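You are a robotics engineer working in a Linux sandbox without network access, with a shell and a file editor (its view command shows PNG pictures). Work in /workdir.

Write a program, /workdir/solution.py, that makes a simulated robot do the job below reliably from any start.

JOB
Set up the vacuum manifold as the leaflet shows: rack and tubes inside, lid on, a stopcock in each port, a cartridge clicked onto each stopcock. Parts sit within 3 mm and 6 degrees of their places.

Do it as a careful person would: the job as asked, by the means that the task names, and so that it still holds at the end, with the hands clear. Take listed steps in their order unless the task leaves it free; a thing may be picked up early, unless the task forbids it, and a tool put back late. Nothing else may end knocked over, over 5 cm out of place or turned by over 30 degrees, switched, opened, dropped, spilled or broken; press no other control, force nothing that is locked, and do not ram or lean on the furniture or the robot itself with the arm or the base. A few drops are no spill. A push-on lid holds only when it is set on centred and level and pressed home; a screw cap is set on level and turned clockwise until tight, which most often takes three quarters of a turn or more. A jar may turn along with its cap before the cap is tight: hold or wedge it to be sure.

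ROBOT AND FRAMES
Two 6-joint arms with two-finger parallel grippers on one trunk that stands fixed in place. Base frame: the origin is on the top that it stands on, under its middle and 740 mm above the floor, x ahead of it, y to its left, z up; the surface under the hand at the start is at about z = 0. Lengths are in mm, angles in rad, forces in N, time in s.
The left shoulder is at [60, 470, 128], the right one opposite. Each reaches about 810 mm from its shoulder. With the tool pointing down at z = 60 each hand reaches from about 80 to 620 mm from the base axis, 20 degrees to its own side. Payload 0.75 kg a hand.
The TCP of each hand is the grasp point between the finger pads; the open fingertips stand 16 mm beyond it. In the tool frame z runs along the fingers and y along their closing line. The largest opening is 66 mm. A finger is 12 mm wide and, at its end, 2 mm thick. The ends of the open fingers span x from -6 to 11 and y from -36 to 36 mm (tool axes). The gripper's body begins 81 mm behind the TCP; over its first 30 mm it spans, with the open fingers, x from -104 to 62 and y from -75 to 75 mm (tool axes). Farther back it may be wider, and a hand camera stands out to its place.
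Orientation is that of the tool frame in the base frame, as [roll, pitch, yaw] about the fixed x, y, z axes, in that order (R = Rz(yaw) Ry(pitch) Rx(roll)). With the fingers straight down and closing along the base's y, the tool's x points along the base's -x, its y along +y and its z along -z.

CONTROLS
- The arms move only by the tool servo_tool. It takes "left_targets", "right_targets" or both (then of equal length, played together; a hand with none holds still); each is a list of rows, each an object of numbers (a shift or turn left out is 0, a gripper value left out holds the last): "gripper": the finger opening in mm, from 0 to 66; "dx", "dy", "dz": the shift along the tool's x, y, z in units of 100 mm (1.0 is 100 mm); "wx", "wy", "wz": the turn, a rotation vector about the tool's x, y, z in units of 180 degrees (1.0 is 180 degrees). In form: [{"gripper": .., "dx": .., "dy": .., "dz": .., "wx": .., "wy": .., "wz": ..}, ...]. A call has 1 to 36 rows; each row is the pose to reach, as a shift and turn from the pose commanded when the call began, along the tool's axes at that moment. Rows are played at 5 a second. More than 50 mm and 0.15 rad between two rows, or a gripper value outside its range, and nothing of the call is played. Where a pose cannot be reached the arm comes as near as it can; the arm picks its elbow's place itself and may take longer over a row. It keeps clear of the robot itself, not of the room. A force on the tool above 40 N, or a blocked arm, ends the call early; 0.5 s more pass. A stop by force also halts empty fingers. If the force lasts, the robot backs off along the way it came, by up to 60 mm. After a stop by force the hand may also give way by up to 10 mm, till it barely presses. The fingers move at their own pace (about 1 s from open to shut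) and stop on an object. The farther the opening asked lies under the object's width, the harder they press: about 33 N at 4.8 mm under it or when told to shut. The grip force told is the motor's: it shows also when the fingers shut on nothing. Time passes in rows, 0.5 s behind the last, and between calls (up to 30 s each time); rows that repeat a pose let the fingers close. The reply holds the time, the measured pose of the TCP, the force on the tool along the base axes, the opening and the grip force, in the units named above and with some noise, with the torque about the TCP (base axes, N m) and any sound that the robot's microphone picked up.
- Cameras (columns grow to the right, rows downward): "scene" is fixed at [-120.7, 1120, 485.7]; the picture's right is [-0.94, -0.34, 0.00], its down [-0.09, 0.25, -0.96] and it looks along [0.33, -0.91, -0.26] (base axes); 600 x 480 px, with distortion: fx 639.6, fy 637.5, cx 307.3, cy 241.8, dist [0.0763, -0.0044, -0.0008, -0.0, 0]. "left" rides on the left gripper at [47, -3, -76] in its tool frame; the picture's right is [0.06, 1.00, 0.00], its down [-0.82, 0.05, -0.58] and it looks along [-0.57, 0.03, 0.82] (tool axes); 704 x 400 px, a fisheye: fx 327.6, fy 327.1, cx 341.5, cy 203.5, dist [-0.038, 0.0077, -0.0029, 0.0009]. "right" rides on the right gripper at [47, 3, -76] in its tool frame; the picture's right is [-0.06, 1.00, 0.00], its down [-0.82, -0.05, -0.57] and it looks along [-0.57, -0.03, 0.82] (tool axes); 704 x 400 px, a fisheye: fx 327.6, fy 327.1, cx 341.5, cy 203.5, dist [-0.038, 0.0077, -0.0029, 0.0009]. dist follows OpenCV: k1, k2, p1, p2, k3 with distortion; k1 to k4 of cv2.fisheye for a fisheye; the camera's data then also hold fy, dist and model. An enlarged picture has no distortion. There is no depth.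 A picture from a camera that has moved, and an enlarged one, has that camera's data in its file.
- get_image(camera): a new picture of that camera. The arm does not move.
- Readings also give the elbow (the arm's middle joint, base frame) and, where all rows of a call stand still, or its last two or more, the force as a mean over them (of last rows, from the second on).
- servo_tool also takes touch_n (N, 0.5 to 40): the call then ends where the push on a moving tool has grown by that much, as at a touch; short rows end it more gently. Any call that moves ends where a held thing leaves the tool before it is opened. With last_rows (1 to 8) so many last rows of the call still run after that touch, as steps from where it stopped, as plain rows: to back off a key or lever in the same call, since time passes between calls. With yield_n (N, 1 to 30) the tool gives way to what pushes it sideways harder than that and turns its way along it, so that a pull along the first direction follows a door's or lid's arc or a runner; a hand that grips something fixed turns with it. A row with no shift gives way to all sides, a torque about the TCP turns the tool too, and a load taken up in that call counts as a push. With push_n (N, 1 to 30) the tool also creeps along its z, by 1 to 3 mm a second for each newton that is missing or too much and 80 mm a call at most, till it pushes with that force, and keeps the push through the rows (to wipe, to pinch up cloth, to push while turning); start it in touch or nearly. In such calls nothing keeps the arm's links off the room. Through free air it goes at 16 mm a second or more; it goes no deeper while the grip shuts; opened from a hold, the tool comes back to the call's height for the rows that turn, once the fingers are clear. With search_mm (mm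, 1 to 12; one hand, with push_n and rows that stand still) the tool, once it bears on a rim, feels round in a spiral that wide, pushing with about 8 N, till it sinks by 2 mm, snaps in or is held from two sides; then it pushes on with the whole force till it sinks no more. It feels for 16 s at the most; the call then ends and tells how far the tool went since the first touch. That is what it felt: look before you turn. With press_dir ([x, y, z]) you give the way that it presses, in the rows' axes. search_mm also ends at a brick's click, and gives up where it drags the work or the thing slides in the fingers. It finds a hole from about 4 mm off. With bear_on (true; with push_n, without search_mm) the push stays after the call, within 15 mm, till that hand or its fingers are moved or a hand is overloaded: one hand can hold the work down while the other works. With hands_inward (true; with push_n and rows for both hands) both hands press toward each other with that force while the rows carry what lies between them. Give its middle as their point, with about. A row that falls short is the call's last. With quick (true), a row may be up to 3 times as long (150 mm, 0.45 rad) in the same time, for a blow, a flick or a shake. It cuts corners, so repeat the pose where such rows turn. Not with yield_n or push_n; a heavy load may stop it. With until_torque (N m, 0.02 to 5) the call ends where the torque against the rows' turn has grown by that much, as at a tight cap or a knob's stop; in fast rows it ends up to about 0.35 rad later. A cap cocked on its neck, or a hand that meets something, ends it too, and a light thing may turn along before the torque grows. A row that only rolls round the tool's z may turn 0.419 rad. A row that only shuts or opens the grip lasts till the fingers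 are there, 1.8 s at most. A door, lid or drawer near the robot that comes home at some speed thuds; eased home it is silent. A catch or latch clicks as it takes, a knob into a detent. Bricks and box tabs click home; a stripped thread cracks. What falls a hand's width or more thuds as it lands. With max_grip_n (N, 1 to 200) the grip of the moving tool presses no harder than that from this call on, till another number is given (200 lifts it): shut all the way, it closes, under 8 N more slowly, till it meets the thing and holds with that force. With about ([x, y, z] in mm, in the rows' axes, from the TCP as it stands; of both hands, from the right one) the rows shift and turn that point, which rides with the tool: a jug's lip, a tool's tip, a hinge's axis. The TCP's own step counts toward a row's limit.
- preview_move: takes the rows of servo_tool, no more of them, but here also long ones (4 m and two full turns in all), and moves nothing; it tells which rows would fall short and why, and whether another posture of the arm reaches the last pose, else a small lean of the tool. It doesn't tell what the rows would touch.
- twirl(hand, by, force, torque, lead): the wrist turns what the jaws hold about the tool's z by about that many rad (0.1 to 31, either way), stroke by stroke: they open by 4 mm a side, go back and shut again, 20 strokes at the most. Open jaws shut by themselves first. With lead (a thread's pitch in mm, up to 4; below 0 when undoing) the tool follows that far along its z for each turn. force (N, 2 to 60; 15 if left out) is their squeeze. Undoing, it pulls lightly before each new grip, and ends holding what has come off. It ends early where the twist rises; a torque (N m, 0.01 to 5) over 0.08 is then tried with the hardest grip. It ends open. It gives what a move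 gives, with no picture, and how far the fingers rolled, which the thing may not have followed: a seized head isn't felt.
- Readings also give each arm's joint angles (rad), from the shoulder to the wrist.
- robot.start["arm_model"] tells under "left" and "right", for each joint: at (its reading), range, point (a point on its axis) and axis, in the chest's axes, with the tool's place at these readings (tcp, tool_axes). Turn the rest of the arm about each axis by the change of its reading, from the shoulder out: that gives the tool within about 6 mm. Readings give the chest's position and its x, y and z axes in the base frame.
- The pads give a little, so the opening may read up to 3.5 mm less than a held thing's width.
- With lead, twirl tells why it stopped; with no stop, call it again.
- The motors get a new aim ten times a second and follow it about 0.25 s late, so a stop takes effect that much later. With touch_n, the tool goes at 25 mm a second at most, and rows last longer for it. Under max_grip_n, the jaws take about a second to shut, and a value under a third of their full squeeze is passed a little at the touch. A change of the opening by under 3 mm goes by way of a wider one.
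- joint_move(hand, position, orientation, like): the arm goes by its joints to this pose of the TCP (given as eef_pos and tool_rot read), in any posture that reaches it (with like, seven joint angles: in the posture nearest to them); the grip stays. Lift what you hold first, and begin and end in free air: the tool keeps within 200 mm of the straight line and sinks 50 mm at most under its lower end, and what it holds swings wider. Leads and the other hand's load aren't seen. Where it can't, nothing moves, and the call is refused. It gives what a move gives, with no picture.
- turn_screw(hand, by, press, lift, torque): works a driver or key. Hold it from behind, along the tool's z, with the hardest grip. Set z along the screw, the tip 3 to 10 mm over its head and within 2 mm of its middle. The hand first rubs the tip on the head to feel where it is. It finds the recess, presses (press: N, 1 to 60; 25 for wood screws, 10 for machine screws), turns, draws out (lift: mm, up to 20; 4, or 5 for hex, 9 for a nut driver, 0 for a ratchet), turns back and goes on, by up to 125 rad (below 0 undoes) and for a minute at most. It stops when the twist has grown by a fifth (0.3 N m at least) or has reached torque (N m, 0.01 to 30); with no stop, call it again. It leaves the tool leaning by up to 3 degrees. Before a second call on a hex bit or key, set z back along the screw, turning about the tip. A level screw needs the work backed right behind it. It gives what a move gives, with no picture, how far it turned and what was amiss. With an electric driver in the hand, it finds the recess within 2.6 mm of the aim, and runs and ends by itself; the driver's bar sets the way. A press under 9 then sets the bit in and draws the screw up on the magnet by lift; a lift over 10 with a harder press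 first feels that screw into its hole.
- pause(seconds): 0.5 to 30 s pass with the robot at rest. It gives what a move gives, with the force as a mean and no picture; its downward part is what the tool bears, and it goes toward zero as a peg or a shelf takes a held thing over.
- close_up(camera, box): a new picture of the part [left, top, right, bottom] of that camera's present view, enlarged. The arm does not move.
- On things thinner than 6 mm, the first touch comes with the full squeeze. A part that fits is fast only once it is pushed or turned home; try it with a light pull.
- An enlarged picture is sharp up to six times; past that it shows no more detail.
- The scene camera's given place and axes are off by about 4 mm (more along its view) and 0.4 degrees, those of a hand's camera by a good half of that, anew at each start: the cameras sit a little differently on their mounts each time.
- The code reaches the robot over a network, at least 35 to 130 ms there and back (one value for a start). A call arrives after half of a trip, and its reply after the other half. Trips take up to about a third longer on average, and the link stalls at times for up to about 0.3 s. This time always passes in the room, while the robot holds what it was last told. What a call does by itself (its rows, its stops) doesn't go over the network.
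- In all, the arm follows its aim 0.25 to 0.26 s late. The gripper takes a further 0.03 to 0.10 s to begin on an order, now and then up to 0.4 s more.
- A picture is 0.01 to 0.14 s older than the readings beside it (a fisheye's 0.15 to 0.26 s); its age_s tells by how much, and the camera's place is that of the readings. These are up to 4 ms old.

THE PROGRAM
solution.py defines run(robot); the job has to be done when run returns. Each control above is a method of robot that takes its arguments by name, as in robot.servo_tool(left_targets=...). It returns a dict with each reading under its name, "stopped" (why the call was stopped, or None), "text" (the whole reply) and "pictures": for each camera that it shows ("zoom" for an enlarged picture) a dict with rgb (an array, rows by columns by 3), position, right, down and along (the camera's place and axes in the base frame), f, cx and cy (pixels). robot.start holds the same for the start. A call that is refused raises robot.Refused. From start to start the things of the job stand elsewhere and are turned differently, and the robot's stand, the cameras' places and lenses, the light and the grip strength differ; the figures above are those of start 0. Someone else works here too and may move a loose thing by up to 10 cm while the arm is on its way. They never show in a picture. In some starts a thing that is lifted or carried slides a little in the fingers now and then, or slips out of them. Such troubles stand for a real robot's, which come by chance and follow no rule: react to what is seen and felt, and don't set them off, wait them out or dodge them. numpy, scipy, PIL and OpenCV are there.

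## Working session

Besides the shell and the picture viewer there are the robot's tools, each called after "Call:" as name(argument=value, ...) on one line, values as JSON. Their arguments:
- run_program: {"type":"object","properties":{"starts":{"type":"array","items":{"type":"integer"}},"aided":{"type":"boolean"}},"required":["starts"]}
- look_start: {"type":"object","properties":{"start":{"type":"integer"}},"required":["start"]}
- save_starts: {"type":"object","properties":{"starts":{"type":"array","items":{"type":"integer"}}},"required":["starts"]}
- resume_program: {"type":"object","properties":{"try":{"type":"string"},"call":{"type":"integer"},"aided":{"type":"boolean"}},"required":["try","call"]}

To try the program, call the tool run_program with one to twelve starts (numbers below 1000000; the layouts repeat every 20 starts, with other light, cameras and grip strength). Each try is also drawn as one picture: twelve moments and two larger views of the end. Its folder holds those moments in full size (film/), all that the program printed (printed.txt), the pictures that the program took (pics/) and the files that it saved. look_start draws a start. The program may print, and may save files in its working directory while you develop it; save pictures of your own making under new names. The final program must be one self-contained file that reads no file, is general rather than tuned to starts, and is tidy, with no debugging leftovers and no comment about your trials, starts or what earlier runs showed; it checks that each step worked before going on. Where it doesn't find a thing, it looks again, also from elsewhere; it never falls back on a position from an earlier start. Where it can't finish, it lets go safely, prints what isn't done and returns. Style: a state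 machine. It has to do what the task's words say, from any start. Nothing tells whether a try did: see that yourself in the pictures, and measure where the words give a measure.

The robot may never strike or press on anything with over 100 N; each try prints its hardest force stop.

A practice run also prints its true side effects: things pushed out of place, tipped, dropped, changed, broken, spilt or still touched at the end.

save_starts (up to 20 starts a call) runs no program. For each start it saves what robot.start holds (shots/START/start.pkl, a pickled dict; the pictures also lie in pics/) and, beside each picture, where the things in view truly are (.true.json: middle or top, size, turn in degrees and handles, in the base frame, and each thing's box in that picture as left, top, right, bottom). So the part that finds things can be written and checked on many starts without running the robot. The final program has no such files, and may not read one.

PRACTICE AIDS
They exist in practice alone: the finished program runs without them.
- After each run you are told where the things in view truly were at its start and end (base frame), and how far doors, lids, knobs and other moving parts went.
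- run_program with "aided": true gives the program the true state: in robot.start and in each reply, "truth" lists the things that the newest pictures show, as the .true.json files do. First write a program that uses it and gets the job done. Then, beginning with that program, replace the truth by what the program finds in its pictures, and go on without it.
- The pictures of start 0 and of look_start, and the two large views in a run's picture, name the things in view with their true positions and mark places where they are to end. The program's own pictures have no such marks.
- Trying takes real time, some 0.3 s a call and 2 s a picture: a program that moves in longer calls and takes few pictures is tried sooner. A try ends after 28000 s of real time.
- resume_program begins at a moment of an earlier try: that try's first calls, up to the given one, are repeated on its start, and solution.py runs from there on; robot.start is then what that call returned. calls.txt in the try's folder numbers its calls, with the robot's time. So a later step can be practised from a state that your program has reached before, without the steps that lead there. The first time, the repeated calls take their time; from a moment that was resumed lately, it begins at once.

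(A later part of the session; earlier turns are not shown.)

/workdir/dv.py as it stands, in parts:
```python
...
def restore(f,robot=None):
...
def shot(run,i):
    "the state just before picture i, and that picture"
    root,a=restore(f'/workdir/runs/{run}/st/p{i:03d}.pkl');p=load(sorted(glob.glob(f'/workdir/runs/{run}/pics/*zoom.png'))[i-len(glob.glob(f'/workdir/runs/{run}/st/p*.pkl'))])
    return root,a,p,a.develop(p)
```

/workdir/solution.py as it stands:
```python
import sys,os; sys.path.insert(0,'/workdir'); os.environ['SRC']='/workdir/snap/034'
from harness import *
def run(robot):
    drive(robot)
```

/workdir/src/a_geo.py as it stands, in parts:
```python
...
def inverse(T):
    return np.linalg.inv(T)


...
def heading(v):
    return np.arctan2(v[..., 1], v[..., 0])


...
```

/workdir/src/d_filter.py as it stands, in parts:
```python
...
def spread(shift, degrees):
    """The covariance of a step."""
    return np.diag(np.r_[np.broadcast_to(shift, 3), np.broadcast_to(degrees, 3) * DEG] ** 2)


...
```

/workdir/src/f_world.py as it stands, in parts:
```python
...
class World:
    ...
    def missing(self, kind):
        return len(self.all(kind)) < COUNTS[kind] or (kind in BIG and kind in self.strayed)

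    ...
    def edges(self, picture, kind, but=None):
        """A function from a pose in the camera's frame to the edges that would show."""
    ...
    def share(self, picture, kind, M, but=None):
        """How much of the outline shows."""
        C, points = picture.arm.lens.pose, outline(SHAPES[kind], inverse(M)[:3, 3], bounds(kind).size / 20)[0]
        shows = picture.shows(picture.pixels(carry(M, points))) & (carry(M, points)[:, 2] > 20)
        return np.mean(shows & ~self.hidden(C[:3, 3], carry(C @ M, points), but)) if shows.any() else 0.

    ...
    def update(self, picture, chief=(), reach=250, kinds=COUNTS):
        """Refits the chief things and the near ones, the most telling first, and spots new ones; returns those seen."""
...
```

```bash
cd /workdir; cat > q.py <<'EOF'
from harness import *
import re
run=sys.argv[1]
fs=sorted(glob.glob(f'runs/{run}/st/c*.pkl'));T=restore(fs[len(fs)//3])[0].world.the('tank').pose;print(T[:3,3],heading(T[:3,0])/DEG)
o=[];good=[]
for p in range(26):
    job,a,pp,pic=shot(run,p);w=job.world;w.update(pic,(),900,[k for k in BIG if not w.missing(k)])
    s=w.share(pic,'tank',inverse(a.lens.pose)@T);o.append(round(s,2))
    if s>.5:
        M=inverse(a.lens.pose)@T;f=Fit(pic,w.edges(pic,'tank'),M,M,spread(8,2),(12,8,5,3));print(p,round(s,2),round(f.matched,2),round(f.colour,2),round(f.least,2));good.append(p)
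print(o,good)
h=job.hands;print(np.round(h.unseen.sum(),1),h.cells[np.argsort(-h.unseen)[:12]].tolist())
EOF
python q.py 033_start109 & python q.py 032_start105 > /tmp/b.txt; wait; cat /tmp/b.txt
```

```text
[244.68  -8.37   0.67] -67.7141090703091
0 0.73 0.92 0.92 0.74
1 0.52 0.95 0.95 0.88
2 0.77 0.7 0.73 0.52
3 0.81 0.74 0.87 0.64
8 0.74 0.9 0.9 0.81
9 0.7 0.81 1.0 0.72
11 0.72 0.84 0.84 0.7
15 1.0 0.95 0.95 0.83
16 0.53 0.79 0.79 0.63
17 0.56 0.91 0.91 0.78
22 0.66 0.79 0.91 0.66
24 0.74 0.9 0.83 0.82
[np.float64(0.73), np.float64(0.52), np.float64(0.77), np.float64(0.81), np.float64(0.42), np.float64(0.25), 0.0, np.float64(0.48), np.float64(0.74), np.float64(0.7), 0.0, np.float64(0.72), np.float64(0.2), np.float64(0.48), 0.0, np.float64(1.0), np.float64(0.53), np.float64(0.56), np.float64(0.08), 0.0, np.float64(0.17), np.float64(0.26), np.float64(0.66), np.float64(0.48), np.float64(0.74), np.float64(0.44)] [0, 1, 2, 3, 8, 9, 11, 15, 16, 17, 22, 24]
17.9 [[385.0, -360.0, 15.0], [35.0, -10.0, 15.0], [35.0, 25.0, 15.0], [315.0, 340.0, 15.0], [0.0, -45.0, 15.0], [0.0, -10.0, 15.0], [0.0, 25.0, 15.0], [385.0, -325.0, 15.0], [210.0, -360.0, 15.0], [210.0, -325.0, 15.0], [175.0, -360.0, 15.0], [175.0, -325.0, 15.0]]
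[286.18   8.93  -0.05] -89.23175904288797
0 0.97 0.83 0.83 0.67
1 0.93 0.76 0.69 0.56
2 0.64 0.78 0.93 0.67
5 0.6 0.77 0.8 0.59
7 0.61 0.95 0.73 0.76
8 0.93 0.73 0.92 0.59
12 0.63 0.83 0.92 0.5
14 0.57 0.65 0.65 0.48
17 1.0 0.78 0.79 0.55
18 0.81 0.82 0.7 0.66
23 1.0 0.8 0.83 0.59
25 0.69 0.8 0.93 0.62
[np.float64(0.97), np.float64(0.93), np.float64(0.64), 0.0, np.float64(0.05), np.float64(0.6), 0.0, np.float64(0.61), np.float64(0.93), np.float64(0.47), np.float64(0.43), 0.0, np.float64(0.63), 0.0, np.float64(0.57), 0.0, np.float64(0.37), np.float64(1.0), np.float64(0.81), np.float64(0.2), np.float64(0.48), np.float64(0.45), 0.0, np.float64(1.0), 0.0, np.float64(0.69)] [0, 1, 2, 5, 7, 8, 12, 14, 17, 18, 23, 25]
22.1 [[525.0, -45.0, 15.0], [35.0, -10.0, 15.0], [35.0, 25.0, 15.0], [385.0, 340.0, 15.0], [0.0, -45.0, 15.0], [0.0, -10.0, 15.0], [0.0, 25.0, 15.0], [315.0, -360.0, 15.0], [315.0, -325.0, 15.0], [210.0, -360.0, 15.0], [210.0, -325.0, 15.0], [175.0, -360.0, 15.0]]
```

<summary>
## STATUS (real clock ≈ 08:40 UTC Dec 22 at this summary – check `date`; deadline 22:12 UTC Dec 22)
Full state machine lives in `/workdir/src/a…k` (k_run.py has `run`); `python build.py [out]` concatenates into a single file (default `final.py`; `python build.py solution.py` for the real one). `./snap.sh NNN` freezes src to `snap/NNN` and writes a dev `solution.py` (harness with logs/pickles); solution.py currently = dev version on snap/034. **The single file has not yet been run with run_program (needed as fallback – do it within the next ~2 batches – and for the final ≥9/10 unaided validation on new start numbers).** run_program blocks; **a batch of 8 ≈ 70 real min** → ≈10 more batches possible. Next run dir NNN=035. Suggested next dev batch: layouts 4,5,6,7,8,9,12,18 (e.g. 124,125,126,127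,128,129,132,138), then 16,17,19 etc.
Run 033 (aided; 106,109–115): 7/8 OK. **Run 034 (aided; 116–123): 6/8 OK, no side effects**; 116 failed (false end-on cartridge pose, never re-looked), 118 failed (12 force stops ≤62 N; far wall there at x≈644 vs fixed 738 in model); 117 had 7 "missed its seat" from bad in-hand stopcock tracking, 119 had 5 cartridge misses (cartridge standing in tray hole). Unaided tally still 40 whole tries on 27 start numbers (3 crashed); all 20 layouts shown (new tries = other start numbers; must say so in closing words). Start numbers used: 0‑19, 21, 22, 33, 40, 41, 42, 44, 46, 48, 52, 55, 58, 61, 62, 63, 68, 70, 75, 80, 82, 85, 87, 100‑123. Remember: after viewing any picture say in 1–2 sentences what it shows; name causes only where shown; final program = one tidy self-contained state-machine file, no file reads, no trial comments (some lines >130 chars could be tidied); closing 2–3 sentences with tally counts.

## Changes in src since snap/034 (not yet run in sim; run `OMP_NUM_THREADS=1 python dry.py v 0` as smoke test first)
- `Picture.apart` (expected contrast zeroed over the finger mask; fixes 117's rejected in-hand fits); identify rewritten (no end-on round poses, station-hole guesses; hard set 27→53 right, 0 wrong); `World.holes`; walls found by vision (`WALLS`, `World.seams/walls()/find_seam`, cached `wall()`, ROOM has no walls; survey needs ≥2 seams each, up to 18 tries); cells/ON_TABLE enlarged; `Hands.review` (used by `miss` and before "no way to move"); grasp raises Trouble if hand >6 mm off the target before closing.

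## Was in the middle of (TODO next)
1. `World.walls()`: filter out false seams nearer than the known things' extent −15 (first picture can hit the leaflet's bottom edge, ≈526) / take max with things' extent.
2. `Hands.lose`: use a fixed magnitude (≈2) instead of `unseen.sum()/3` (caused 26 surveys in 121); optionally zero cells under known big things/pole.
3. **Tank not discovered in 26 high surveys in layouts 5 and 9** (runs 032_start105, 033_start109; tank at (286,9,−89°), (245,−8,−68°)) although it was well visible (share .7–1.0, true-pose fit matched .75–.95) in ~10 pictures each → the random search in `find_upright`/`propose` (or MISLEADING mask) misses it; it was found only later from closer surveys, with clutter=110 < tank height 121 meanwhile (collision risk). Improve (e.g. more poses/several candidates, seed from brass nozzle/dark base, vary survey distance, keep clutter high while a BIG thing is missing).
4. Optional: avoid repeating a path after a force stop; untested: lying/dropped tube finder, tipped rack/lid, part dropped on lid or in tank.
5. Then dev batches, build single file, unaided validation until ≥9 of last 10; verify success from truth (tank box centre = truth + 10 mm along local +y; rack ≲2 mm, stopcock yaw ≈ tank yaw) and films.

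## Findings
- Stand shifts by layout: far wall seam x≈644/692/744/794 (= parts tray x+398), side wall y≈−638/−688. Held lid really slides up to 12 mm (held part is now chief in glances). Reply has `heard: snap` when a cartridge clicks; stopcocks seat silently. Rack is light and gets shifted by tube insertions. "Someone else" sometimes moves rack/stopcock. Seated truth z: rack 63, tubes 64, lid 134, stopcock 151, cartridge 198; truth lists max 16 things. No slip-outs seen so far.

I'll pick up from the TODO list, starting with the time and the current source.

```bash
cd /workdir && wc -l src/* && ls && cat snap.sh && cat build.py
```

```text
   222 src/a_geo.py
   125 src/b_mod.py
   160 src/c_vis.py
   136 src/d_filter.py
   174 src/e_arm.py
   346 src/f_world.py
    96 src/g_plan.py
   120 src/h_eye.py
   267 src/i_grasp.py
   372 src/j_job.py
     7 src/k_run.py
  2025 total
__pycache__
alltrue.py
an1.py
an2.py
an3.py
an4.py
an5.py
an6.py
an7.py
an8.py
an9.py
build.py
bun.py
bun2.py
calib1.pkl
collect.py
dev_solution.py
dry.py
dv.py
ev.py
final.py
gather.py
harness.py
hist.py
idsA.pkl
idsB.pkl
idsC.pkl
idsee.py
idset.py
idset2.py
idtest.py
inhand.py
lib.py
m1.py
m2.py
m3.py
m4.py
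m5.py
meas.py
mont.py
orth.py
pics
q.py
q2.py
replay.py
runs
see.py
shots
slides.py
snap
snap.sh
solution.py
src
src_bak1
src_bak2
src_bak3
start0
sub.py
t1.py
t10.py
t11.py
t12.py
t13.py
t14.py
t15.py
t16.py
t17.py
t18.py
t19.py
t2.py
t20.py
t21.py
t3.py
t4.py
t5.py
t6.py
t7.py
t8.py
t9.py
v
views.pkl
vis.py
wall.py
wall2.py
worlds
#!/bin/bash
# snap.sh NNN : freeze the sources and make the dev solution use them
rm -rf /workdir/snap/$1; mkdir -p /workdir/snap; cp -r /workdir/src /workdir/snap/$1
cat > /workdir/solution.py <<EOT
import sys,os; sys.path.insert(0,'/workdir'); os.environ['SRC']='/workdir/snap/$1'
from harness import *
def run(robot):
    drive(robot)
EOT
import glob,sys
open(sys.argv[1] if len(sys.argv)>1 else 'final.py','w').write(''.join(open(f).read() for f in sorted(glob.glob('/workdir/src/[a-y]_*.py'))))
```

```bash
cd /workdir && cat src/f_world.py
```

```text
# ---------------------------------------------------------------- what is where

MARKS = {'stopcock': ('red', 45, ((0, 6, 18), (0, -10, 18))), 'cartridge': ('green', 170, ((0, 0, 60),))}  # mm2, places
ROUGH = {'tube tray': 3, 'parts tray': 2, 'leaflet': 12}  # how much less exact these models are
DOTS = np.array([(u + scale * x, v - .27 * scale * x, 0, red) for x in SLOTS for u, v, scale, red in (  # on the leaflet
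    (54.5, 194, .335, 1), (-151, 79, .326, 1), (-48.5, 80, .262, 1), (-48.5, 92.5, .262, -1), (53, 109, .33, -1))])
MISLEADING = {  # the known things that are masked in a search
    'tube tray': ('parts tray', 'tank', 'leaflet'), 'parts tray': ('tube tray', 'tank', 'leaflet'),
    'tank': ('tube tray', 'parts tray', 'leaflet'), 'rack': ('lid', 'leaflet'),
    'lid': ('rack', 'tank', 'leaflet'), 'tube': ('tube', 'cartridge', 'leaflet')}
COUNTS = {**dict.fromkeys(BIG, 1), 'tube': 6, 'stopcock': 6, 'cartridge': 6}
ON_TABLE = Block((-60, -680, -10), (800, 590, 100))
WALLS = {0: 520, -90: 585}  # the bearings of the walls, in degrees, and how near they can be
Hint = namedtuple('Hint', 'kind at eye')


def meet(eye, rays, height):
    """Where falling sight lines come to that height."""
    return eye + rays * ((height - eye[2]) / np.minimum(rays[..., 2], -.01))[..., None]


@lru_cache(None)
def wall(bearing, distance):
    return Block((distance, -2000, 0), (2000, 2000, 2000), on=turned(Z, bearing * DEG))


def resting(kind, n):
    """Random poses over the origin in which a small part stands or lies, on the table or on something low."""
    spin, yaw = RANDOM.uniform(-np.pi, np.pi, (2, n))
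    tilt = np.where(RANDOM.random(n) < (.1 if kind in ROUND else .25), 0, RANDOM.normal(90, RANDOM.choice([6, 15, 30], n))) * DEG
    T = turned(Z, yaw) @ turned(Y, tilt) @ turned(Z, spin)
    corners = np.concatenate([solid.corners for solid in SHAPES[kind]])
    T[:, 2, 3] = RANDOM.choice([0, 0, 0, 4, 4, 11, 18, 32], n) - (T[:, 2, :3] @ corners.T).min(1)
    return T


def resolution(thing, M):
    """The covariance of what one picture cannot tell about a pose in the camera's frame."""
    size, distance, ray = thing.box.size, norm(M[:3, 3]), unit(M[:3, 3])
    R = spread(.08 + distance / 1800, 14 / size + distance / 5000)
    R[:3, :3] += np.outer(ray, ray) * (distance * (.1 / size + .002)) ** 2
    return R * ROUGH.get(thing.kind, 1) ** 2


class World:
    """The filter's covariance P, the things found so far, and hints: where colours suggest a small part."""

    def __init__(self):
        self.P, self.nodes, self.things, self.hints = np.zeros((0, 0)), [], [], []
        self.table = Node(self, None, np.eye(4), spread(0, 0))
        self.clutter = 300  # things not yet found may be as high as this
        self.strayed = {}  # where a thing of that kind was when it went missing
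        self.seams = {bearing: [] for bearing in WALLS}  # how far away each wall was seen to meet the table top

    def walls(self):
        """A wall that has not been seen is taken to be right behind the things."""
        return [wall(bearing, int(np.median(seams[-3:]) - 10 if seams else max(
            [WALLS[bearing]] + [(thing.corners @ turned(Z, bearing * DEG)[:3, 0]).max() for thing in self.things])))
            for bearing, seams in self.seams.items()]

    def all(self, kind):
        return [thing for thing in self.things if thing.kind == kind]

    def the(self, kind):
        return next(iter(self.all(kind)), None)

    def add(self, kind, parent, local, doubt):
        self.things.append(Thing(self, kind, parent, local, doubt))
        return self.things[-1]

    def missing(self, kind):
        return len(self.all(kind)) < COUNTS[kind] or (kind in BIG and kind in self.strayed)

    def lose(self, thing):
        """A small part is forgotten; a big one keeps what is on it, and stays in the way till it is found again."""
        self.strayed[thing.kind], thing.seat = thing.middle, None
        if thing.kind not in BIG:
            self.things.remove(thing)
        elif isinstance(thing.parent, Arm):
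            thing.reset(None, pose(thing.pose[:3, 3] * (1, 1, 0), heading(thing.pose[:3, 0]) * Z), spread(30, 10))

    def hidden(self, eye, points, but=None):
        """Which of these points the known things hide from the eye."""
        out = first_hit(POLE, eye, points) < 1
        for thing in self.things:
            back = inverse(thing.pose)
            start, ends = place(back, eye), carry(back, points)
            near = np.flatnonzero(thing.box.hit(start, ends - start, 0) < 1)
            if len(near) and thing is not but:
                out[near] |= first_hit(thing.solids, start, ends[near], -.2) < 1 - 1.5 / norm(ends[near] - start)
        return out

    def edges(self, picture, kind, but=None):
        """A function from a pose in the camera's frame to the edges that would show."""
        C = picture.arm.lens.pose

        def visible(M):
            found = outline(SHAPES[kind], inverse(M)[:3, 3], max(5 * norm(M[:3, 3]) / picture.f, .4))
            keep = found[0][:, 2] > -2 if kind == 'fingertips' else ~self.hidden(C[:3, 3], carry(C @ M, found[0]), but)
            return [column[keep] for column in found]
        return visible

    def share(self, picture, kind, M, but=None):
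        """How much of the outline shows."""
        C, points = picture.arm.lens.pose, outline(SHAPES[kind], inverse(M)[:3, 3], bounds(kind).size / 20)[0]
        shows = picture.shows(picture.pixels(carry(M, points))) & (carry(M, points)[:, 2] > 20)
        return np.mean(shows & ~self.hidden(C[:3, 3], carry(C @ M, points), but)) if shows.any() else 0.

    def showing(self, picture, thing):
        return self.share(picture, thing.kind, thing.seen_from(picture.arm.lens)[0], thing)

    def locate(self, picture, thing, extra, searches):
        """The best fit within what is known of the thing's pose, widened by extra."""
        M0, S = thing.expected(picture.arm.lens)
        S, edges, pixel = S + extra, self.edges(picture, thing.kind, thing), norm(M0[:3, 3]) / picture.f
        doubt = np.sqrt(np.trace(S[:2, :2]) + np.trace(S[3:, 3:]) * (thing.box.size / 4) ** 2)
        S = S + resolution(thing, M0)
        fit = Fit(picture, edges, M0, M0, S, (int(np.clip(2 * doubt / pixel, 5, 14)), 5, 3))
        for _ in range(searches):
            if doubt < 3 * pixel or fit.matched > .78:
                break
            blurs = np.geomspace(np.clip(doubt / 2, 2 * pixel, thing.box.size / 10), max(1.5 * pixel, .4), 4)
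            start = picture.sift(thing.kind, nudged(M0, scatter(S, 400)), S / 4, blurs)[0]
            fit = max(fit, Fit(picture, edges, start, M0, S, (7, 4, 3)), key=lambda f: f.merit)
        return fit

    def track(self, picture, thing, searches=1, loose=True):
        """Refits a known thing, allowing a loose one to have shifted. True: seen, False: gone, None: out of sight."""
        lens, share = picture.arm.lens, self.showing(picture, thing)
        if share < (.02 if thing.kind in BIG and (searches > 1 or thing.kind not in ROUGH) else .25):
            return None
        fit, shifted = self.locate(picture, thing, 0, min(searches, 2)), False
        if fit.count < 25:
            return None
        extra = thing.leeway()
        if loose and share > .3 and not (fit.sound() and (searches == 1 or fit.matched > .72)):
            axes = twice(thing.seen_from(lens)[0] @ inverse(thing.local))
            other = self.locate(picture, thing, axes @ extra @ axes.T, searches)
            shifted = other.sound() and other.matched > .62 and (other.merit > 1.15 * fit.merit or not fit.sound())
        if shifted:
            fit = other
            thing.blur(extra)
        if fit.sound():
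            thing.observe(lens, fit.M, fit.H, fit.pull, resolution(thing, fit.M))
        return True if fit.sound() else False if share > .25 else None

    def update(self, picture, chief=(), reach=250, kinds=COUNTS):
        """Refits the chief things and the near ones, the most telling first, and spots new ones; returns those seen."""
        def telling(thing):
            return thing.parent is picture.arm, self.showing(picture, thing) * thing.box.size / ROUGH.get(thing.kind, 1)

        seen, eye = [], picture.arm.lens.pose[None, :3, 3]
        kinds = set(kinds) - ({'rack', 'tube'} if any(lid.seat for lid in self.all('lid')) else set())
        near = [thing for thing in self.things if thing in chief or (thing.kind in kinds and thing.distance(eye) < reach)]
        for thing in sorted(near, key=telling, reverse=True):
            found = self.track(picture, thing, 4 if thing in chief else 1)
            if found:
                seen.append(thing)
            thing.misses = 0 if found else thing.misses + (found is False)
        return seen + self.spot(picture)

    def propose(self, picture, kind, poses, doubt, blurs):
        """The best fit that a search among these poses in the room leads to, either way round."""
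        C, S = picture.arm.lens.expected(None)
        best = picture.sift(kind, inverse(C) @ poses, twice(C).T @ doubt @ twice(C), blurs)[0]
        moved = lever((C @ best)[:3, 3] - C[:3, 3])
        S = twice(C).T @ (4 * doubt + moved @ S @ moved.T) @ twice(C)
        fits = [Fit(picture, self.edges(picture, kind, self.the(kind) if kind in BIG else None), M, M, S, (8, 5, 3))
                for M in (best, best @ (pose(90 * Z, np.pi * X) if kind == 'tube' else turned(Z, np.pi)))]
        return max(fits, key=lambda fit: fit.merit)

    def discover(self, picture):
        """Searches the picture for the missing things that have no coloured mark."""
        back, free = inverse(picture.arm.lens.pose), picture.free
        for kind in filter(self.missing, (*BIG[:-1], 'tube')):
            for thing in self.things:
                if thing.kind in MISLEADING[kind] and not (thing.kind in BIG and self.missing(thing.kind)):
                    picture.free = picture.free & np.isinf(picture.depths(thing.solids[:3], back @ thing.pose, 2))
            places = self.places(picture, kind)
            if len(places) > 500:
                (self.find_tube if kind == 'tube' else self.find_upright)(picture, kind, places)
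            picture.free = free
        if self.missing('leaflet'):
            self.find_leaflet(picture)
        for bearing in WALLS:
            self.find_seam(picture, bearing)

    def places(self, picture, kind):
        """Random places on the table that the picture shows, most of them near where such a thing went missing."""
        C, pixels = picture.arm.lens.pose, RANDOM.uniform(0, picture.free.shape[::-1], (16000, 2))
        places = meet(C[:3, 3], picture.rays(pixels) @ C[:3, :3].T, 0)
        if kind in self.strayed:
            places[:10000] = RANDOM.normal(self.strayed[kind], 70, (10000, 3)) * (1, 1, 0)
        return places[picture.shows(picture.pixels(carry(inverse(C), places))) & (ON_TABLE.distance(places) < 0)]

    def find_upright(self, picture, kind, places):
        poses = pose(places, np.outer(RANDOM.uniform(-np.pi, np.pi, len(places)), Z))
        fit = self.propose(picture, kind, poses, spread((10, 10, 5), (1.5, 1.5, 6)), (12, 12, 8, 5, 3, 2))
        if 'tray' in kind:
            other = 'tube tray' if kind == 'parts tray' else 'parts tray'
            rival = self.propose(picture, other, np.array([picture.arm.lens.pose @ fit.M]), spread(2, .3), (2, 2))
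            kind, fit = max((kind, fit), (other, rival), key=lambda pair: pair[1].merit)
        if fit.sound() and self.share(picture, kind, fit.M, self.the(kind)) > .65 and self.missing(kind):
            self.adopt(picture, kind, fit)

    def holes(self, kind, table):
        """The poses that such a part has in its seats, or in its stations."""
        name, spots, _ = table[kind]
        return [owner.pose @ pose(spot) for owner in self.all(name) for spot in spots]

    def find_tube(self, picture, kind, places):
        if kind not in self.strayed:
            return
        poses = resting(kind, len(places))
        poses[:, :2, 3] = places[:, :2] - 45 * poses[:, :2, 2]
        holes = np.array(self.holes(kind, SEATS) + self.holes(kind, STATIONS))
        for poses, doubt, blurs in ((holes, spread(1, 1), (2, 1.5, 1)), (poses, spread(5, 5), (5, 5, 3, 2, 1.3))):
            fit = self.propose(picture, kind, poses, doubt, blurs)
            if fit.sound() and fit.matched > .7 and self.share(picture, kind, fit.M) > .3:
                return self.enter(picture, kind, fit)

    def find_leaflet(self, picture):
        """Its edges are faint, but its drawings show rows of red handles and green bands."""
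        C, dots = picture.arm.lens.pose, carry(LEAN, DOTS[:, :3])
        tint = picture.levels[0] / (picture.levels[0][..., :1] + 15)
        tint = (cv2.GaussianBlur(tint, (0, 0), 1) - cv2.GaussianBlur(tint, (0, 0), 7)) * picture.free[..., None]
        peaks = np.argwhere((tint == cv2.dilate(tint, np.ones((5, 5))))[..., 1] & (tint[..., 1] > .06))
        rays = picture.rays(peaks[np.argsort(-tint[(*peaks.T, 1)])[:80], ::-1]) @ C[:3, :3].T
        turns = turned(Z, np.arange(0, 360, 4) * DEG)
        poses = np.concatenate([pose(meet(C[:3, 3], rays, dot[2]))[:, None] @ turns @ pose(-dot) for dot in dots[10:13]])
        poses = poses[ON_TABLE.distance(poses[:, 0, :3, 3]) < 30].reshape(-1, 4, 4)
        if not len(poses):
            return
        for reach in (6, 4, 2, 1, 0):
            at = picture.pixels(carry(inverse(C) @ poses, dots))
            score = (np.tanh(sample(tint, at)[..., 1] * DOTS[:, 3] / .06) * picture.shows(at)).sum(1)
            best = poses[np.argsort(-score)[:20]]
            steps = scatter(spread(reach, (reach / 5, reach / 5, reach / 3)), (60, len(best)))
            poses = np.r_[best, nudged(best, steps).reshape(-1, 4, 4)]
        if score.max() > max(19, .8 * picture.shows(at[score.argmax()]).sum()):
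            M = inverse(C) @ best[0]
            S = twice(C).T @ loosely('leaflet', best[0], 6, 2) @ twice(C)
            self.adopt(picture, 'leaflet', Fit(picture, self.edges(picture, 'leaflet'), M, M, S, (8, 5, 3)))

    def find_seam(self, picture, bearing):
        """A wall meets the table top in a dark line."""
        C, distances = picture.arm.lens.pose, np.arange(WALLS[bearing] - 12, 1000, 2)
        points = carry(turned(Z, bearing * DEG), grid(distances, np.arange(-560 * (not bearing), 600, 20), [0]))
        at = picture.pixels(carry(inverse(C), points))
        shows = picture.shows(at) & ~self.hidden(C[:3, 3], points)
        light = np.where(shows, np.log(sample(picture.levels[0], at)[:, 0] + 15), np.nan).reshape(len(distances), -1)
        darker = np.tanh((np.minimum(light[:-12], light[12:]) - light[6:-6]) / .15)
        score = np.nansum(darker, 1) / (np.isfinite(darker).sum(1) + 4)
        if score.max() > .6:
            self.seams[bearing].append(distances[6 + score.argmax()])

    def adopt(self, picture, kind, fit):
        """Adds a big thing, on the table or on the tray under it."""
        lens = picture.arm.lens
        W = lens.pose @ fit.M
        raised = kind in ('rack', 'lid')
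        level = pose((*W[:2, 3], 2 * raised), heading(W[:3, 0]) * Z)
        thing = self.the(kind) or self.add(kind, None, level, 0)
        thing.reset(None, level, spread((30, 30, .2 + 2 * raised), (.05 + .5 * raised,) * 2 + (20,)))
        thing.observe(lens, fit.M, fit.H, fit.pull, resolution(thing, fit.M))
        self.strayed.pop(kind, None)
        thing.misses = 0
        for at in STATIONS['tube'][1] if kind == 'tube tray' and not self.all('tube') else ():
            self.add('tube', thing, pose(at), spread((1, 1, .5), (1, 1, 0)))

    def explains(self, eye, ray, kind):
        """Whether a patch of that kind's colour on this sight line may be on a known thing."""
        for thing in self.things:
            back = inverse(thing.pose)
            if thing.kind == kind and (thing.parent or not thing.misses):
                if norm(np.cross(carry(thing.pose, MARKS[kind][2]) - eye, ray)).min() < 8 + norm(thing.middle - eye) / 60:
                    return True
            elif thing.kind == 'leaflet' or thing.kind == 'tank':
                solid = thing.solids[0 if thing.kind == 'leaflet' else -2]
                if np.isfinite(solid.hit(place(back, eye), ray[None] @ back[:3, :3].T, -2)):
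                    return True
        return False

    def spot(self, picture):
        """Makes small parts of the unexplained coloured patches that show sharply enough, and hints of the rest."""
        lens, found = picture.arm.lens, []
        eye, back = lens.pose[:3, 3], inverse(lens.pose)
        self.hints = [hint for hint in self.hints
                      if not picture.shows(picture.pixels(place(back, hint.at))) or self.hidden(eye, hint.at[None])[0]]
        for kind, (paint, area, marks) in MARKS.items():
            for ray, size in sorted(picture.blobs(paint), key=lambda blob: -blob[1])[:40]:
                ray = back[:3, :3].T @ ray
                at = meet(eye, ray, np.array([15, 45]))
                at = at[int(self.hidden(eye, at[:1])[0])]
                if ON_TABLE.distance(at[None]) > 0 or not .15 < size * norm(at - eye) ** 2 / area < 4 or self.explains(eye, ray, kind):
                    continue
                part = self.identify(picture, kind, ray) if norm(at - eye) / picture.f < .42 else None
                if part:
                    found.append(part)
                elif all(hint.kind != kind or norm(hint.at - at) > 15 for hint in self.hints):
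                    self.hints.append(Hint(kind, at, eye))
        self.hints = [hint for hint in self.hints if not self.explains(hint.eye, unit(hint.at - hint.eye), hint.kind)]
        return found

    def identify(self, picture, kind, ray):
        """The small part whose coloured mark lies on this sight line, if its shape fits there."""
        C, marks = picture.arm.lens.pose, MARKS[kind][2]

        def telling(poses, most):  # seen end on, a round part is only circles, which fit too much
            return poses[(np.abs(poses[:, :3, 2] @ (ray @ C[:3, :3])) < most) | (kind not in ROUND)]

        poses = resting(kind, 4000)
        at = carry(poses, marks)[np.arange(4000), np.arange(4000) % len(marks)]
        poses[:, :3, 3] += meet(C[:3, 3], ray, at[:, 2]) - at
        poses = telling(inverse(C) @ poses, .88)
        ups = (C @ poses)[:, 2, :3] * (kind not in ROUND, kind not in ROUND, 1.2)
        sorts, guesses = np.c_[ups, -ups[:, :2]].argmax(1), []  # by the side that is up
        keep = 60 // len(set(sorts))
        for sort in set(sorts):
            rough = picture.sift(kind, poses[sorts == sort], spread((1.2, 1.2, 5), 6), (2, 2, 1.4, 1), marks[0], .15, keep)
            for flip in pose(marks[0]) @ turned(Y, [0, np.pi]) @ pose(np.negative(marks[0])):
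                fine = picture.sift(kind, rough[:3 * keep] @ flip, spread((.4, .4, 3), 3.5), (1, 1, .7, .5), marks[0], 1, keep)
                guesses += list(telling(fine, .93)[:1])
        guesses = list(picture.sift(kind, np.array(guesses), None, (.5,))[:3]) if guesses else []
        for T in self.holes(kind, STATIONS) * (kind in ROUND):
            miss = meet(C[:3, 3], ray, place(T, marks[0])[2]) - place(T, marks[0])
            if norm(miss) < 16:
                poses = inverse(C) @ nudged(T, scatter(spread(3, 1), 300) + np.r_[miss / 2, 0 * Z])
                guesses.append(picture.sift(kind, poses, spread(1, 1), (1.4, 1, .7, .5), marks[0], .3)[0])
        fits = [Fit(picture, self.edges(picture, kind), M, M, loosely(kind, M, 5, 8), (7, 4, 3)) for M in guesses]
        fit = max(fits, key=lambda fit: fit.merit * (1 + .08 * (C @ fit.M)[2, 2] * (kind not in ROUND)), default=None)
        return self.enter(picture, kind, fit) if fit and fit.sound() and self.share(picture, kind, fit.M) > .55 else None

    def enter(self, picture, kind, fit):
        """Adds a small part, or takes the fit for a known one that is about there."""
        lens = picture.arm.lens
        W = lens.pose @ fit.M
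        near = [old for old in self.all(kind) if norm(old.middle - place(W, old.box.corners.mean(0))) < (20 if old.misses else 7)]
        thing = near[0] if near else self.add(kind, None, W, 0)
        local = inverse(thing.parent.pose) @ W if thing.parent else W
        thing.reset(thing.parent, local, loosely(kind, local, 30, 30))
        thing.observe(lens, fit.M, fit.H, fit.pull, resolution(thing, fit.M))
        thing.misses = 0
        return thing
```

```bash
cd /workdir && cat src/j_job.py src/k_run.py
```

```text
# ---------------------------------------------------------------- the job

WEIGHTS = {'rack': 1.2, 'lid': 2.}
PRESSES = {'lid': 18, 'stopcock': 14, 'cartridge': 16}
LIMITS = (.55, .65, .75, .85, np.inf)  # the misfit that is let pass, by how often the part has been righted


class Job:
    """The state machine: each state is a method that returns the next one."""

    def __init__(self, robot):
        self.robot, self.hands = robot, Hands(robot)
        self.world, self.arms = self.hands.world, self.hands.arms
        self.planner, self.count = Planner(self.world, self.arms), Counter()
        self.move, self.origin, self.free_height, self.stopping = None, None, 0, False

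    def step(self, state):
        try:
            return state()
        except Exception as trouble:
            print(f'{state.__name__}: {trouble}')
            if self.tries(('trouble', self.progress()), 16):
                return self.recover
            return self.give_up if self.tries('last steps', 6) else self.report

    def tries(self, what, most):
        """Counts a try, and tells whether it is still allowed."""
        self.count[what] += 1
        return self.count[what] <= most

    def seated(self, *kinds):
        return [part for part in self.world.things if part.kind in kinds and part.seat and part.seat.final]

    def progress(self):
        return len(self.seated(*SEATS))

    def amiss(self, part):
        """Whether a seated part should be righted."""
        rightings = self.count['right', part]
        return misfit(part, part.seat, True) > LIMITS[min(rightings, 4)] if part.settled else rightings < 3

    def aim(self, height, aside=(0, 0)):
        """The tool's pose that holds the part that high over its seat."""
        return self.move.seat.owner.pose @ pose((*aside, height)) @ self.move.goal @ inverse(self.move.part.local)

    def astray(self):
        """The step from the part's goal to where it is, in the axes of the seat's owner."""
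        return between(self.move.goal, self.move.part.seen_from(self.move.seat.owner)[0])

    def mouth(self):
        """Points round the opening of the seat."""
        seat, part = self.move.seat, self.move.part
        if part.kind in BIG and seat.final:
            return carry(seat.owner.pose, grid((-114, -57, 0, 57, 114), (-48, 48), (15, 122)))
        return carry(seat.pose @ pose(seat.depth * Z), grid((-24, -8, 8, 24), (-16, 0, 16), (-10, 1)))

    def look(self, margin=30, seat=False):
        """Looks at the part, and at its seat too if told; returns the things seen."""
        arm, part = self.move.arm, self.move.part
        points, chief = (np.r_[part.corners, self.mouth()], (part, self.move.seat.owner)) if seat else (part.corners, (part,))
        return self.world.update(arm.close_up(points, margin), chief)

    def holding(self):
        return -5 < self.move.arm.gap - self.move.width < 3

    # ------------------------------------------------------------ finding the things

    def begin(self):
        for arm in self.arms:
            arm.wake()
            self.hands.park(arm)
        return self.survey

    def survey(self):
        self.hands.survey()
        if self.world.clutter > 110:
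            unsure = self.hands.unseen.sum() > 60 or min(map(len, self.world.seams.values())) < 2
            if self.tries('survey', 25 if any(map(self.world.missing, BIG)) else 18 * unsure):
                return self.survey
            self.world.clutter = 110
        return self.search

    def search(self):
        visits, most = self.hands.visits, 3 + self.count['survey', self.progress()] // 2
        hints = [hint for hint in self.world.hints if len(visits(hint)) < most and self.world.missing(hint.kind)]
        if not hints:
            return self.choose
        self.hands.examine(min(hints, key=lambda hint: 1000 * len(visits(hint)) + norm(hint.at - self.arms[1].pose[:3, 3])))
        return self.search

    def inspect(self):
        """Views what has been put together so far."""
        shut = self.seated('lid')
        parts = self.seated('lid', 'stopcock', 'cartridge') if shut else self.seated('rack', 'tube')
        points = np.concatenate([carry(part.pose, part.box.corners[1::2] + Z) for part in parts or self.world.all('tank')])
        self.world.update(self.hands.view(points, 270), parts + self.world.all('tank'), 400)
        return self.choose

    # ------------------------------------------------------------ choosing the next move

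    def choose(self):
        world, planner, progress = self.world, self.planner, self.progress()
        self.move, planner.whim = None, 1.5 * self.count['trouble', progress]
        if self.stopping or not self.tries(('choose', progress), 70):
            return self.finish
        planner.take_stock()
        kind = next((kind for kind in SEATS if len(self.seated(kind)) < COUNTS[kind]), None)
        if kind and (world.missing(SEATS[kind][0]) or len(world.all(kind)) == len(self.seated(kind)) or kind in BIG and world.missing(kind)):
            return self.survey if self.tries(('survey', progress), 25) else self.finish
        rightings = sum(self.count['right', part] for part in self.seated('rack', 'cartridge'))
        if kind in (*BIG, None) and self.tries(('inspect', kind, rightings), 2):
            return self.inspect
        covered = self.seated('rack', 'tube') * len(self.seated('lid')) + [part.seat.owner for part in self.seated('cartridge')]
        covered += self.seated('rack') * (kind == 'tube')
        for part in self.seated(*SEATS):
            if part not in covered and self.amiss(part):
                self.move = planner.righting(part)
                if self.move:
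                    return self.approach
                self.count['right', part] += 1
        if not kind:
            return self.finish
        self.move = planner.next_move(kind)
        if self.move:
            return self.approach
        if world.missing(kind) and self.tries(('survey', progress), 8):
            return self.survey
        for part in set(world.all(kind)) - set(self.seated(kind)):
            self.hands.review(part)
        raise Trouble(f'no way to move a {kind}')

    # ------------------------------------------------------------ taking a part

    def approach(self):
        arm, part = self.move.arm, self.move.part
        before = part.pose
        self.hands.go(arm, [joints(arm.side, before @ self.move.grip @ pose(-BACK * Z))])
        if clearance(arm, arm.q[None], OPEN)[0, 0] > 5:
            arm.grip(OPEN)
        if part not in self.look(40) and part not in self.look(90):
            return self.miss
        change = between(before, part.pose)
        if norm(change[:3]) > 9 or norm(change[3:]) > 9 * DEG or (part.seat is self.move.seat and not self.amiss(part)):
            return self.choose
        arm.grip(self.move.opening)
        return self.close_in

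    def miss(self):
        """The part does not show where it should: it is looked for from elsewhere."""
        part = self.move.part
        self.count['right', part] += part.settled
        self.hands.review(part)
        raise Trouble(f'the {part.kind} did not show where it was')

    def close_in(self):
        arm, part = self.move.arm, self.move.part
        arm.glide(part.pose @ self.move.grip @ pose(-25 * Z), 6)
        if part not in self.look() and part not in self.look(70) and part.misses:
            raise Trouble(f'the {part.kind} is not in front of the fingers')
        return self.grasp

    def grasp(self):
        arm, part, grip = self.move.arm, self.move.part, self.move.grip
        arm.glide(part.pose @ grip, 2.5)
        if norm((arm.pose - part.pose @ grip)[:3, 3]) > 6:
            raise Trouble(f'the fingers did not get round the {part.kind}')
        arm.grip(0)
        if not self.holding():
            part.blur(loosely(part.kind, part.local, 3, 200 / part.box.size))
            raise Trouble(f'the fingers missed the {part.kind}')
        self.origin = part.seat or Seat(self.world.table, part.pose, 0, False)
        self.free_height, self.count['jam'], arm.clicked = part.pose[2, 3] + lift_of(part), 0, False
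        arm.held, part.settled = part, False
        part.attach(arm, loosely(part.kind, inverse(grip), 1.3, 130 / part.box.size))
        ends = (place(grip, 10 * Z)[2] + np.array([[-8], [8]])) * grip[2, :3]  # the fingers centre these points of its axis
        slope = np.c_[[Y, Y], np.cross(ends, Y)]
        part.observe(arm, inverse(grip), slope.T @ slope / .4 ** 2)
        if part.seat is not self.move.seat:
            return self.lift
        self.count['right', part], self.count['in hand', part] = self.count['right', part] + 1, 0
        self.look(15, True)
        return self.right

    def lift(self):
        arm, part = self.move.arm, self.move.part
        arm.push = WEIGHTS.get(part.kind, 0) * Z
        arm.glide(pose(max(self.free_height - part.pose[2, 3], 0) * Z) @ arm.pose, 3)
        if part.seat:
            part.seat.owner.jostle()
        part.seat = None
        if not self.holding():
            raise Trouble(f'the {part.kind} slipped out')
        if part not in self.look(15):
            part.blur(loosely(part.kind, part.local, 2, 400 / part.box.size))
            self.look(50)
        return self.carry

    # ------------------------------------------------------------ seating it

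    def carry(self):
        arm, part, planner = self.move.arm, self.move.part, self.planner
        wanted = [self.move.seat] + planner.free(part.kind) if self.count['jam'] < 9 and not self.stopping else []
        self.move = replan(self.move, wanted + planner.free(part.kind, STATIONS) + [self.origin] + planner.spots(part)) or self.move
        seat, seen = self.move.seat, []
        for glances in (2 * (part.kind in BIG) or self.count['jam'] > 0, 1):
            for _ in range(glances * (seat.depth > 0)):
                self.hands.glance(arm, self.aim(seat.depth + HOVER), self.mouth())
                seen += self.world.update(arm.close_up(self.mouth(), 30), [part, seat.owner])
            if glances and seat.depth and seat.owner.misses and all(thing.base is not seat.owner.base for thing in seen):
                return self.find_owner
            self.hands.go(arm, [joints(arm.side, self.aim(seat.depth + HOVER))])
            seen += self.look(15, True)
            if seat.owner in seen or not seat.depth:
                break
        return self.align if seat.depth else self.lay

    def find_owner(self):
        owner = self.move.seat.owner.base
        self.hands.lose(owner)
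        while self.world.missing(owner.kind) and self.tries('find owner', 12):
            self.hands.survey()
        if self.world.missing(owner.kind):
            return self.give_up
        return self.carry

    def lay(self):
        self.move.arm.glide(self.aim(0), 2.5, 0)
        return self.release

    def align(self):
        arm, seat = self.move.arm, self.move.seat
        arm.push = WEIGHTS.get(self.move.part.kind, 0) * Z
        self.free_height, arm.clicked = seat.pose[2, 3] + seat.depth + 12, False
        arm.glide(self.aim(seat.depth + 9), 2.5)
        self.look(8, True)
        return self.insert

    def insert(self):
        """Goes in by up to 10 mm, and on only if the part has passed the rim; later tries feel round a little."""
        arm, part, seat = self.move.arm, self.move.part, self.move.seat
        for peck in range(1 + 3 * (self.count['jam'] > 0)):
            aside = turned(Z, 2.1 * peck + 2.4 * self.count['jam'])[:2, 0] * (peck > 0) * min(.8 + .2 * self.count['jam'], 2)
            arm.glide(self.aim(seat.depth + 4, aside), 1.5)
            arm.glide(self.aim(max(seat.depth - 10, 0), aside), 1.3, 0)
            if self.astray()[2] > seat.depth - 4.5:
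                arm.press(5)
                arm.ease()
            if self.astray()[2] < seat.depth - (1 if part.kind in MARKS and seat.final else 3):
                if seat.depth > 20:
                    arm.glide(self.aim(0), 3, 0)
                return self.press
        return self.jammed

    def right(self):
        """Shifts and turns a part that is in its seat."""
        arm, part, seat = self.move.arm, self.move.part, self.move.seat
        step = twice(seat.owner.pose) @ offset(part, seat, True)
        arm.glide(nudged(part.pose, step) @ inverse(part.local), 1, 0)
        if part.clicked:
            seat.owner.blur(PLAY['stopcock'])
        self.move = self.move._replace(goal=home(part, seat))
        return self.press

    def press(self):
        arm, part, seat = self.move.arm, self.move.part, self.move.seat
        snaps, arm.push = seat.final and part.kind == 'cartridge', 0 * Z
        arm.press(PRESSES.get(part.kind, 4) if seat.final and not part.clicked else 4)
        if snaps and not (arm.clicked or part.clicked):
            arm.press(5)
        arm.ease()
        part.clicked |= snaps and arm.clicked
        seat.owner.jostle()
        self.look(8, True)
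        if not part.clicked and (self.astray()[2] < -7 or norm(self.astray()[:2]) > 9):
            self.count['jam'] += 1
            raise Trouble(f'the {part.kind} has missed its seat')
        if not part.clicked and not sunk(part, seat):
            return self.jammed
        part.clicked = snaps and (part.clicked or not self.tries(('silent', part), 1))
        if seat.final and not snaps and misfit(part, seat, True) > .45 and self.tries(('in hand', part), 2):
            return self.right
        return self.release

    def jammed(self):
        """The part bears on something: most times a new look from close by will do."""
        self.count['jam'] += 1
        print(f'the {self.move.part.kind} did not go in')
        if not self.count['jam'] % 3:
            raise Trouble('taking it out for a new approach')
        if self.astray()[2] < self.move.seat.depth - 10:
            self.move.arm.glide(pose((self.free_height - self.move.part.pose[2, 3]) * Z) @ self.move.arm.pose, 3)
        return self.align

    def release(self):
        arm, part, seat = self.move.arm, self.move.part, self.move.seat
        arm.push = 0 * Z
        arm.grip(self.move.width + 6)
        arm.held, part.seat = None, seat if seat.depth else None
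        part.attach(seat.owner, loosely(part.kind, self.move.goal, 1, 60 / part.box.size) * (1 if seat.depth else 9))
        if part.clicked:
            part.reset(seat.owner, seat.local @ turned(Z, heading(part.local[:3, 0])), PLAY[part.kind])
            part.settled = True
        arm.back_off(self.move.width + 6)
        return self.check

    def check(self):
        part, seat = self.move.part, self.move.seat
        if part not in self.look(15, True) + [part] * part.settled and part not in self.look(60, True) and (part.misses or not seat.depth):
            return self.miss
        return self.choose

    # ------------------------------------------------------------ trouble, and the end

    def recover(self):
        arm = self.move.arm if self.move else None
        if arm and arm.held:
            arm.grip(0)
            if self.holding():
                self.count['jam'] += self.count['trouble', self.progress()] > 4
                return self.release if arm.held.clicked or arm.held.seat is self.move.seat else self.lift
            return self.dropped
        move, self.move = self.move, None
        if move and (arm.gap < move.width or move.part.distance(arm.pose[None, :3, 3]) < 30):
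            arm.back_off(move.opening)
        return self.search if self.world.clutter == 110 else self.survey

    def dropped(self):
        """The part has left the fingers: if it was over its seat or its old place, it is looked for there first."""
        arm, part = self.move.arm, self.move.part
        arm.held, arm.push = None, 0 * Z
        under = [seat for seat in (self.move.seat, self.origin) if norm((part.pose - seat.pose)[:2, 3]) < 8]
        if not under:
            self.hands.lose(part)
            return self.recover
        seat = under[0]
        part.reset(seat.owner, home(part, seat), loosely(part.kind, seat.local, 3, 300 / part.box.size))
        part.seat = seat if seat.depth else None
        arm.back_off(self.move.opening)
        return self.miss

    def give_up(self):
        """What is held is put back; then nothing more is begun."""
        self.stopping = True
        if self.move and self.move.arm.held and self.count['last steps'] < 4:
            return self.recover
        if self.move and self.move.arm.held:
            return self.set_down
        return self.finish

    def set_down(self):
        """Lowers the part straight onto what is under it."""
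        arm = self.move.arm
        for _ in range(30):
            before = arm.pose[2, 3]
            arm.glide(pose(-15 * Z) @ arm.pose, 2, 0)
            if arm.pose[2, 3] > before - 6:
                break
        self.move = self.move._replace(seat=Seat(self.world.table, self.move.part.pose, 0, False))
        return self.release

    def finish(self):
        for arm in self.arms:
            self.hands.park(arm)
        return self.report

    def report(self):
        for kind in SEATS:
            done = [part for part in self.seated(kind) if part.settled and misfit(part, part.seat, True) < 1]
            if len(done) < COUNTS[kind]:
                print(f'not done: {COUNTS[kind] - len(done)} of {COUNTS[kind]} {kind}(s) not seen in place')


def run(robot):
    job = Job(robot)
    state = job.begin
    while state:
        state = job.step(state)
```

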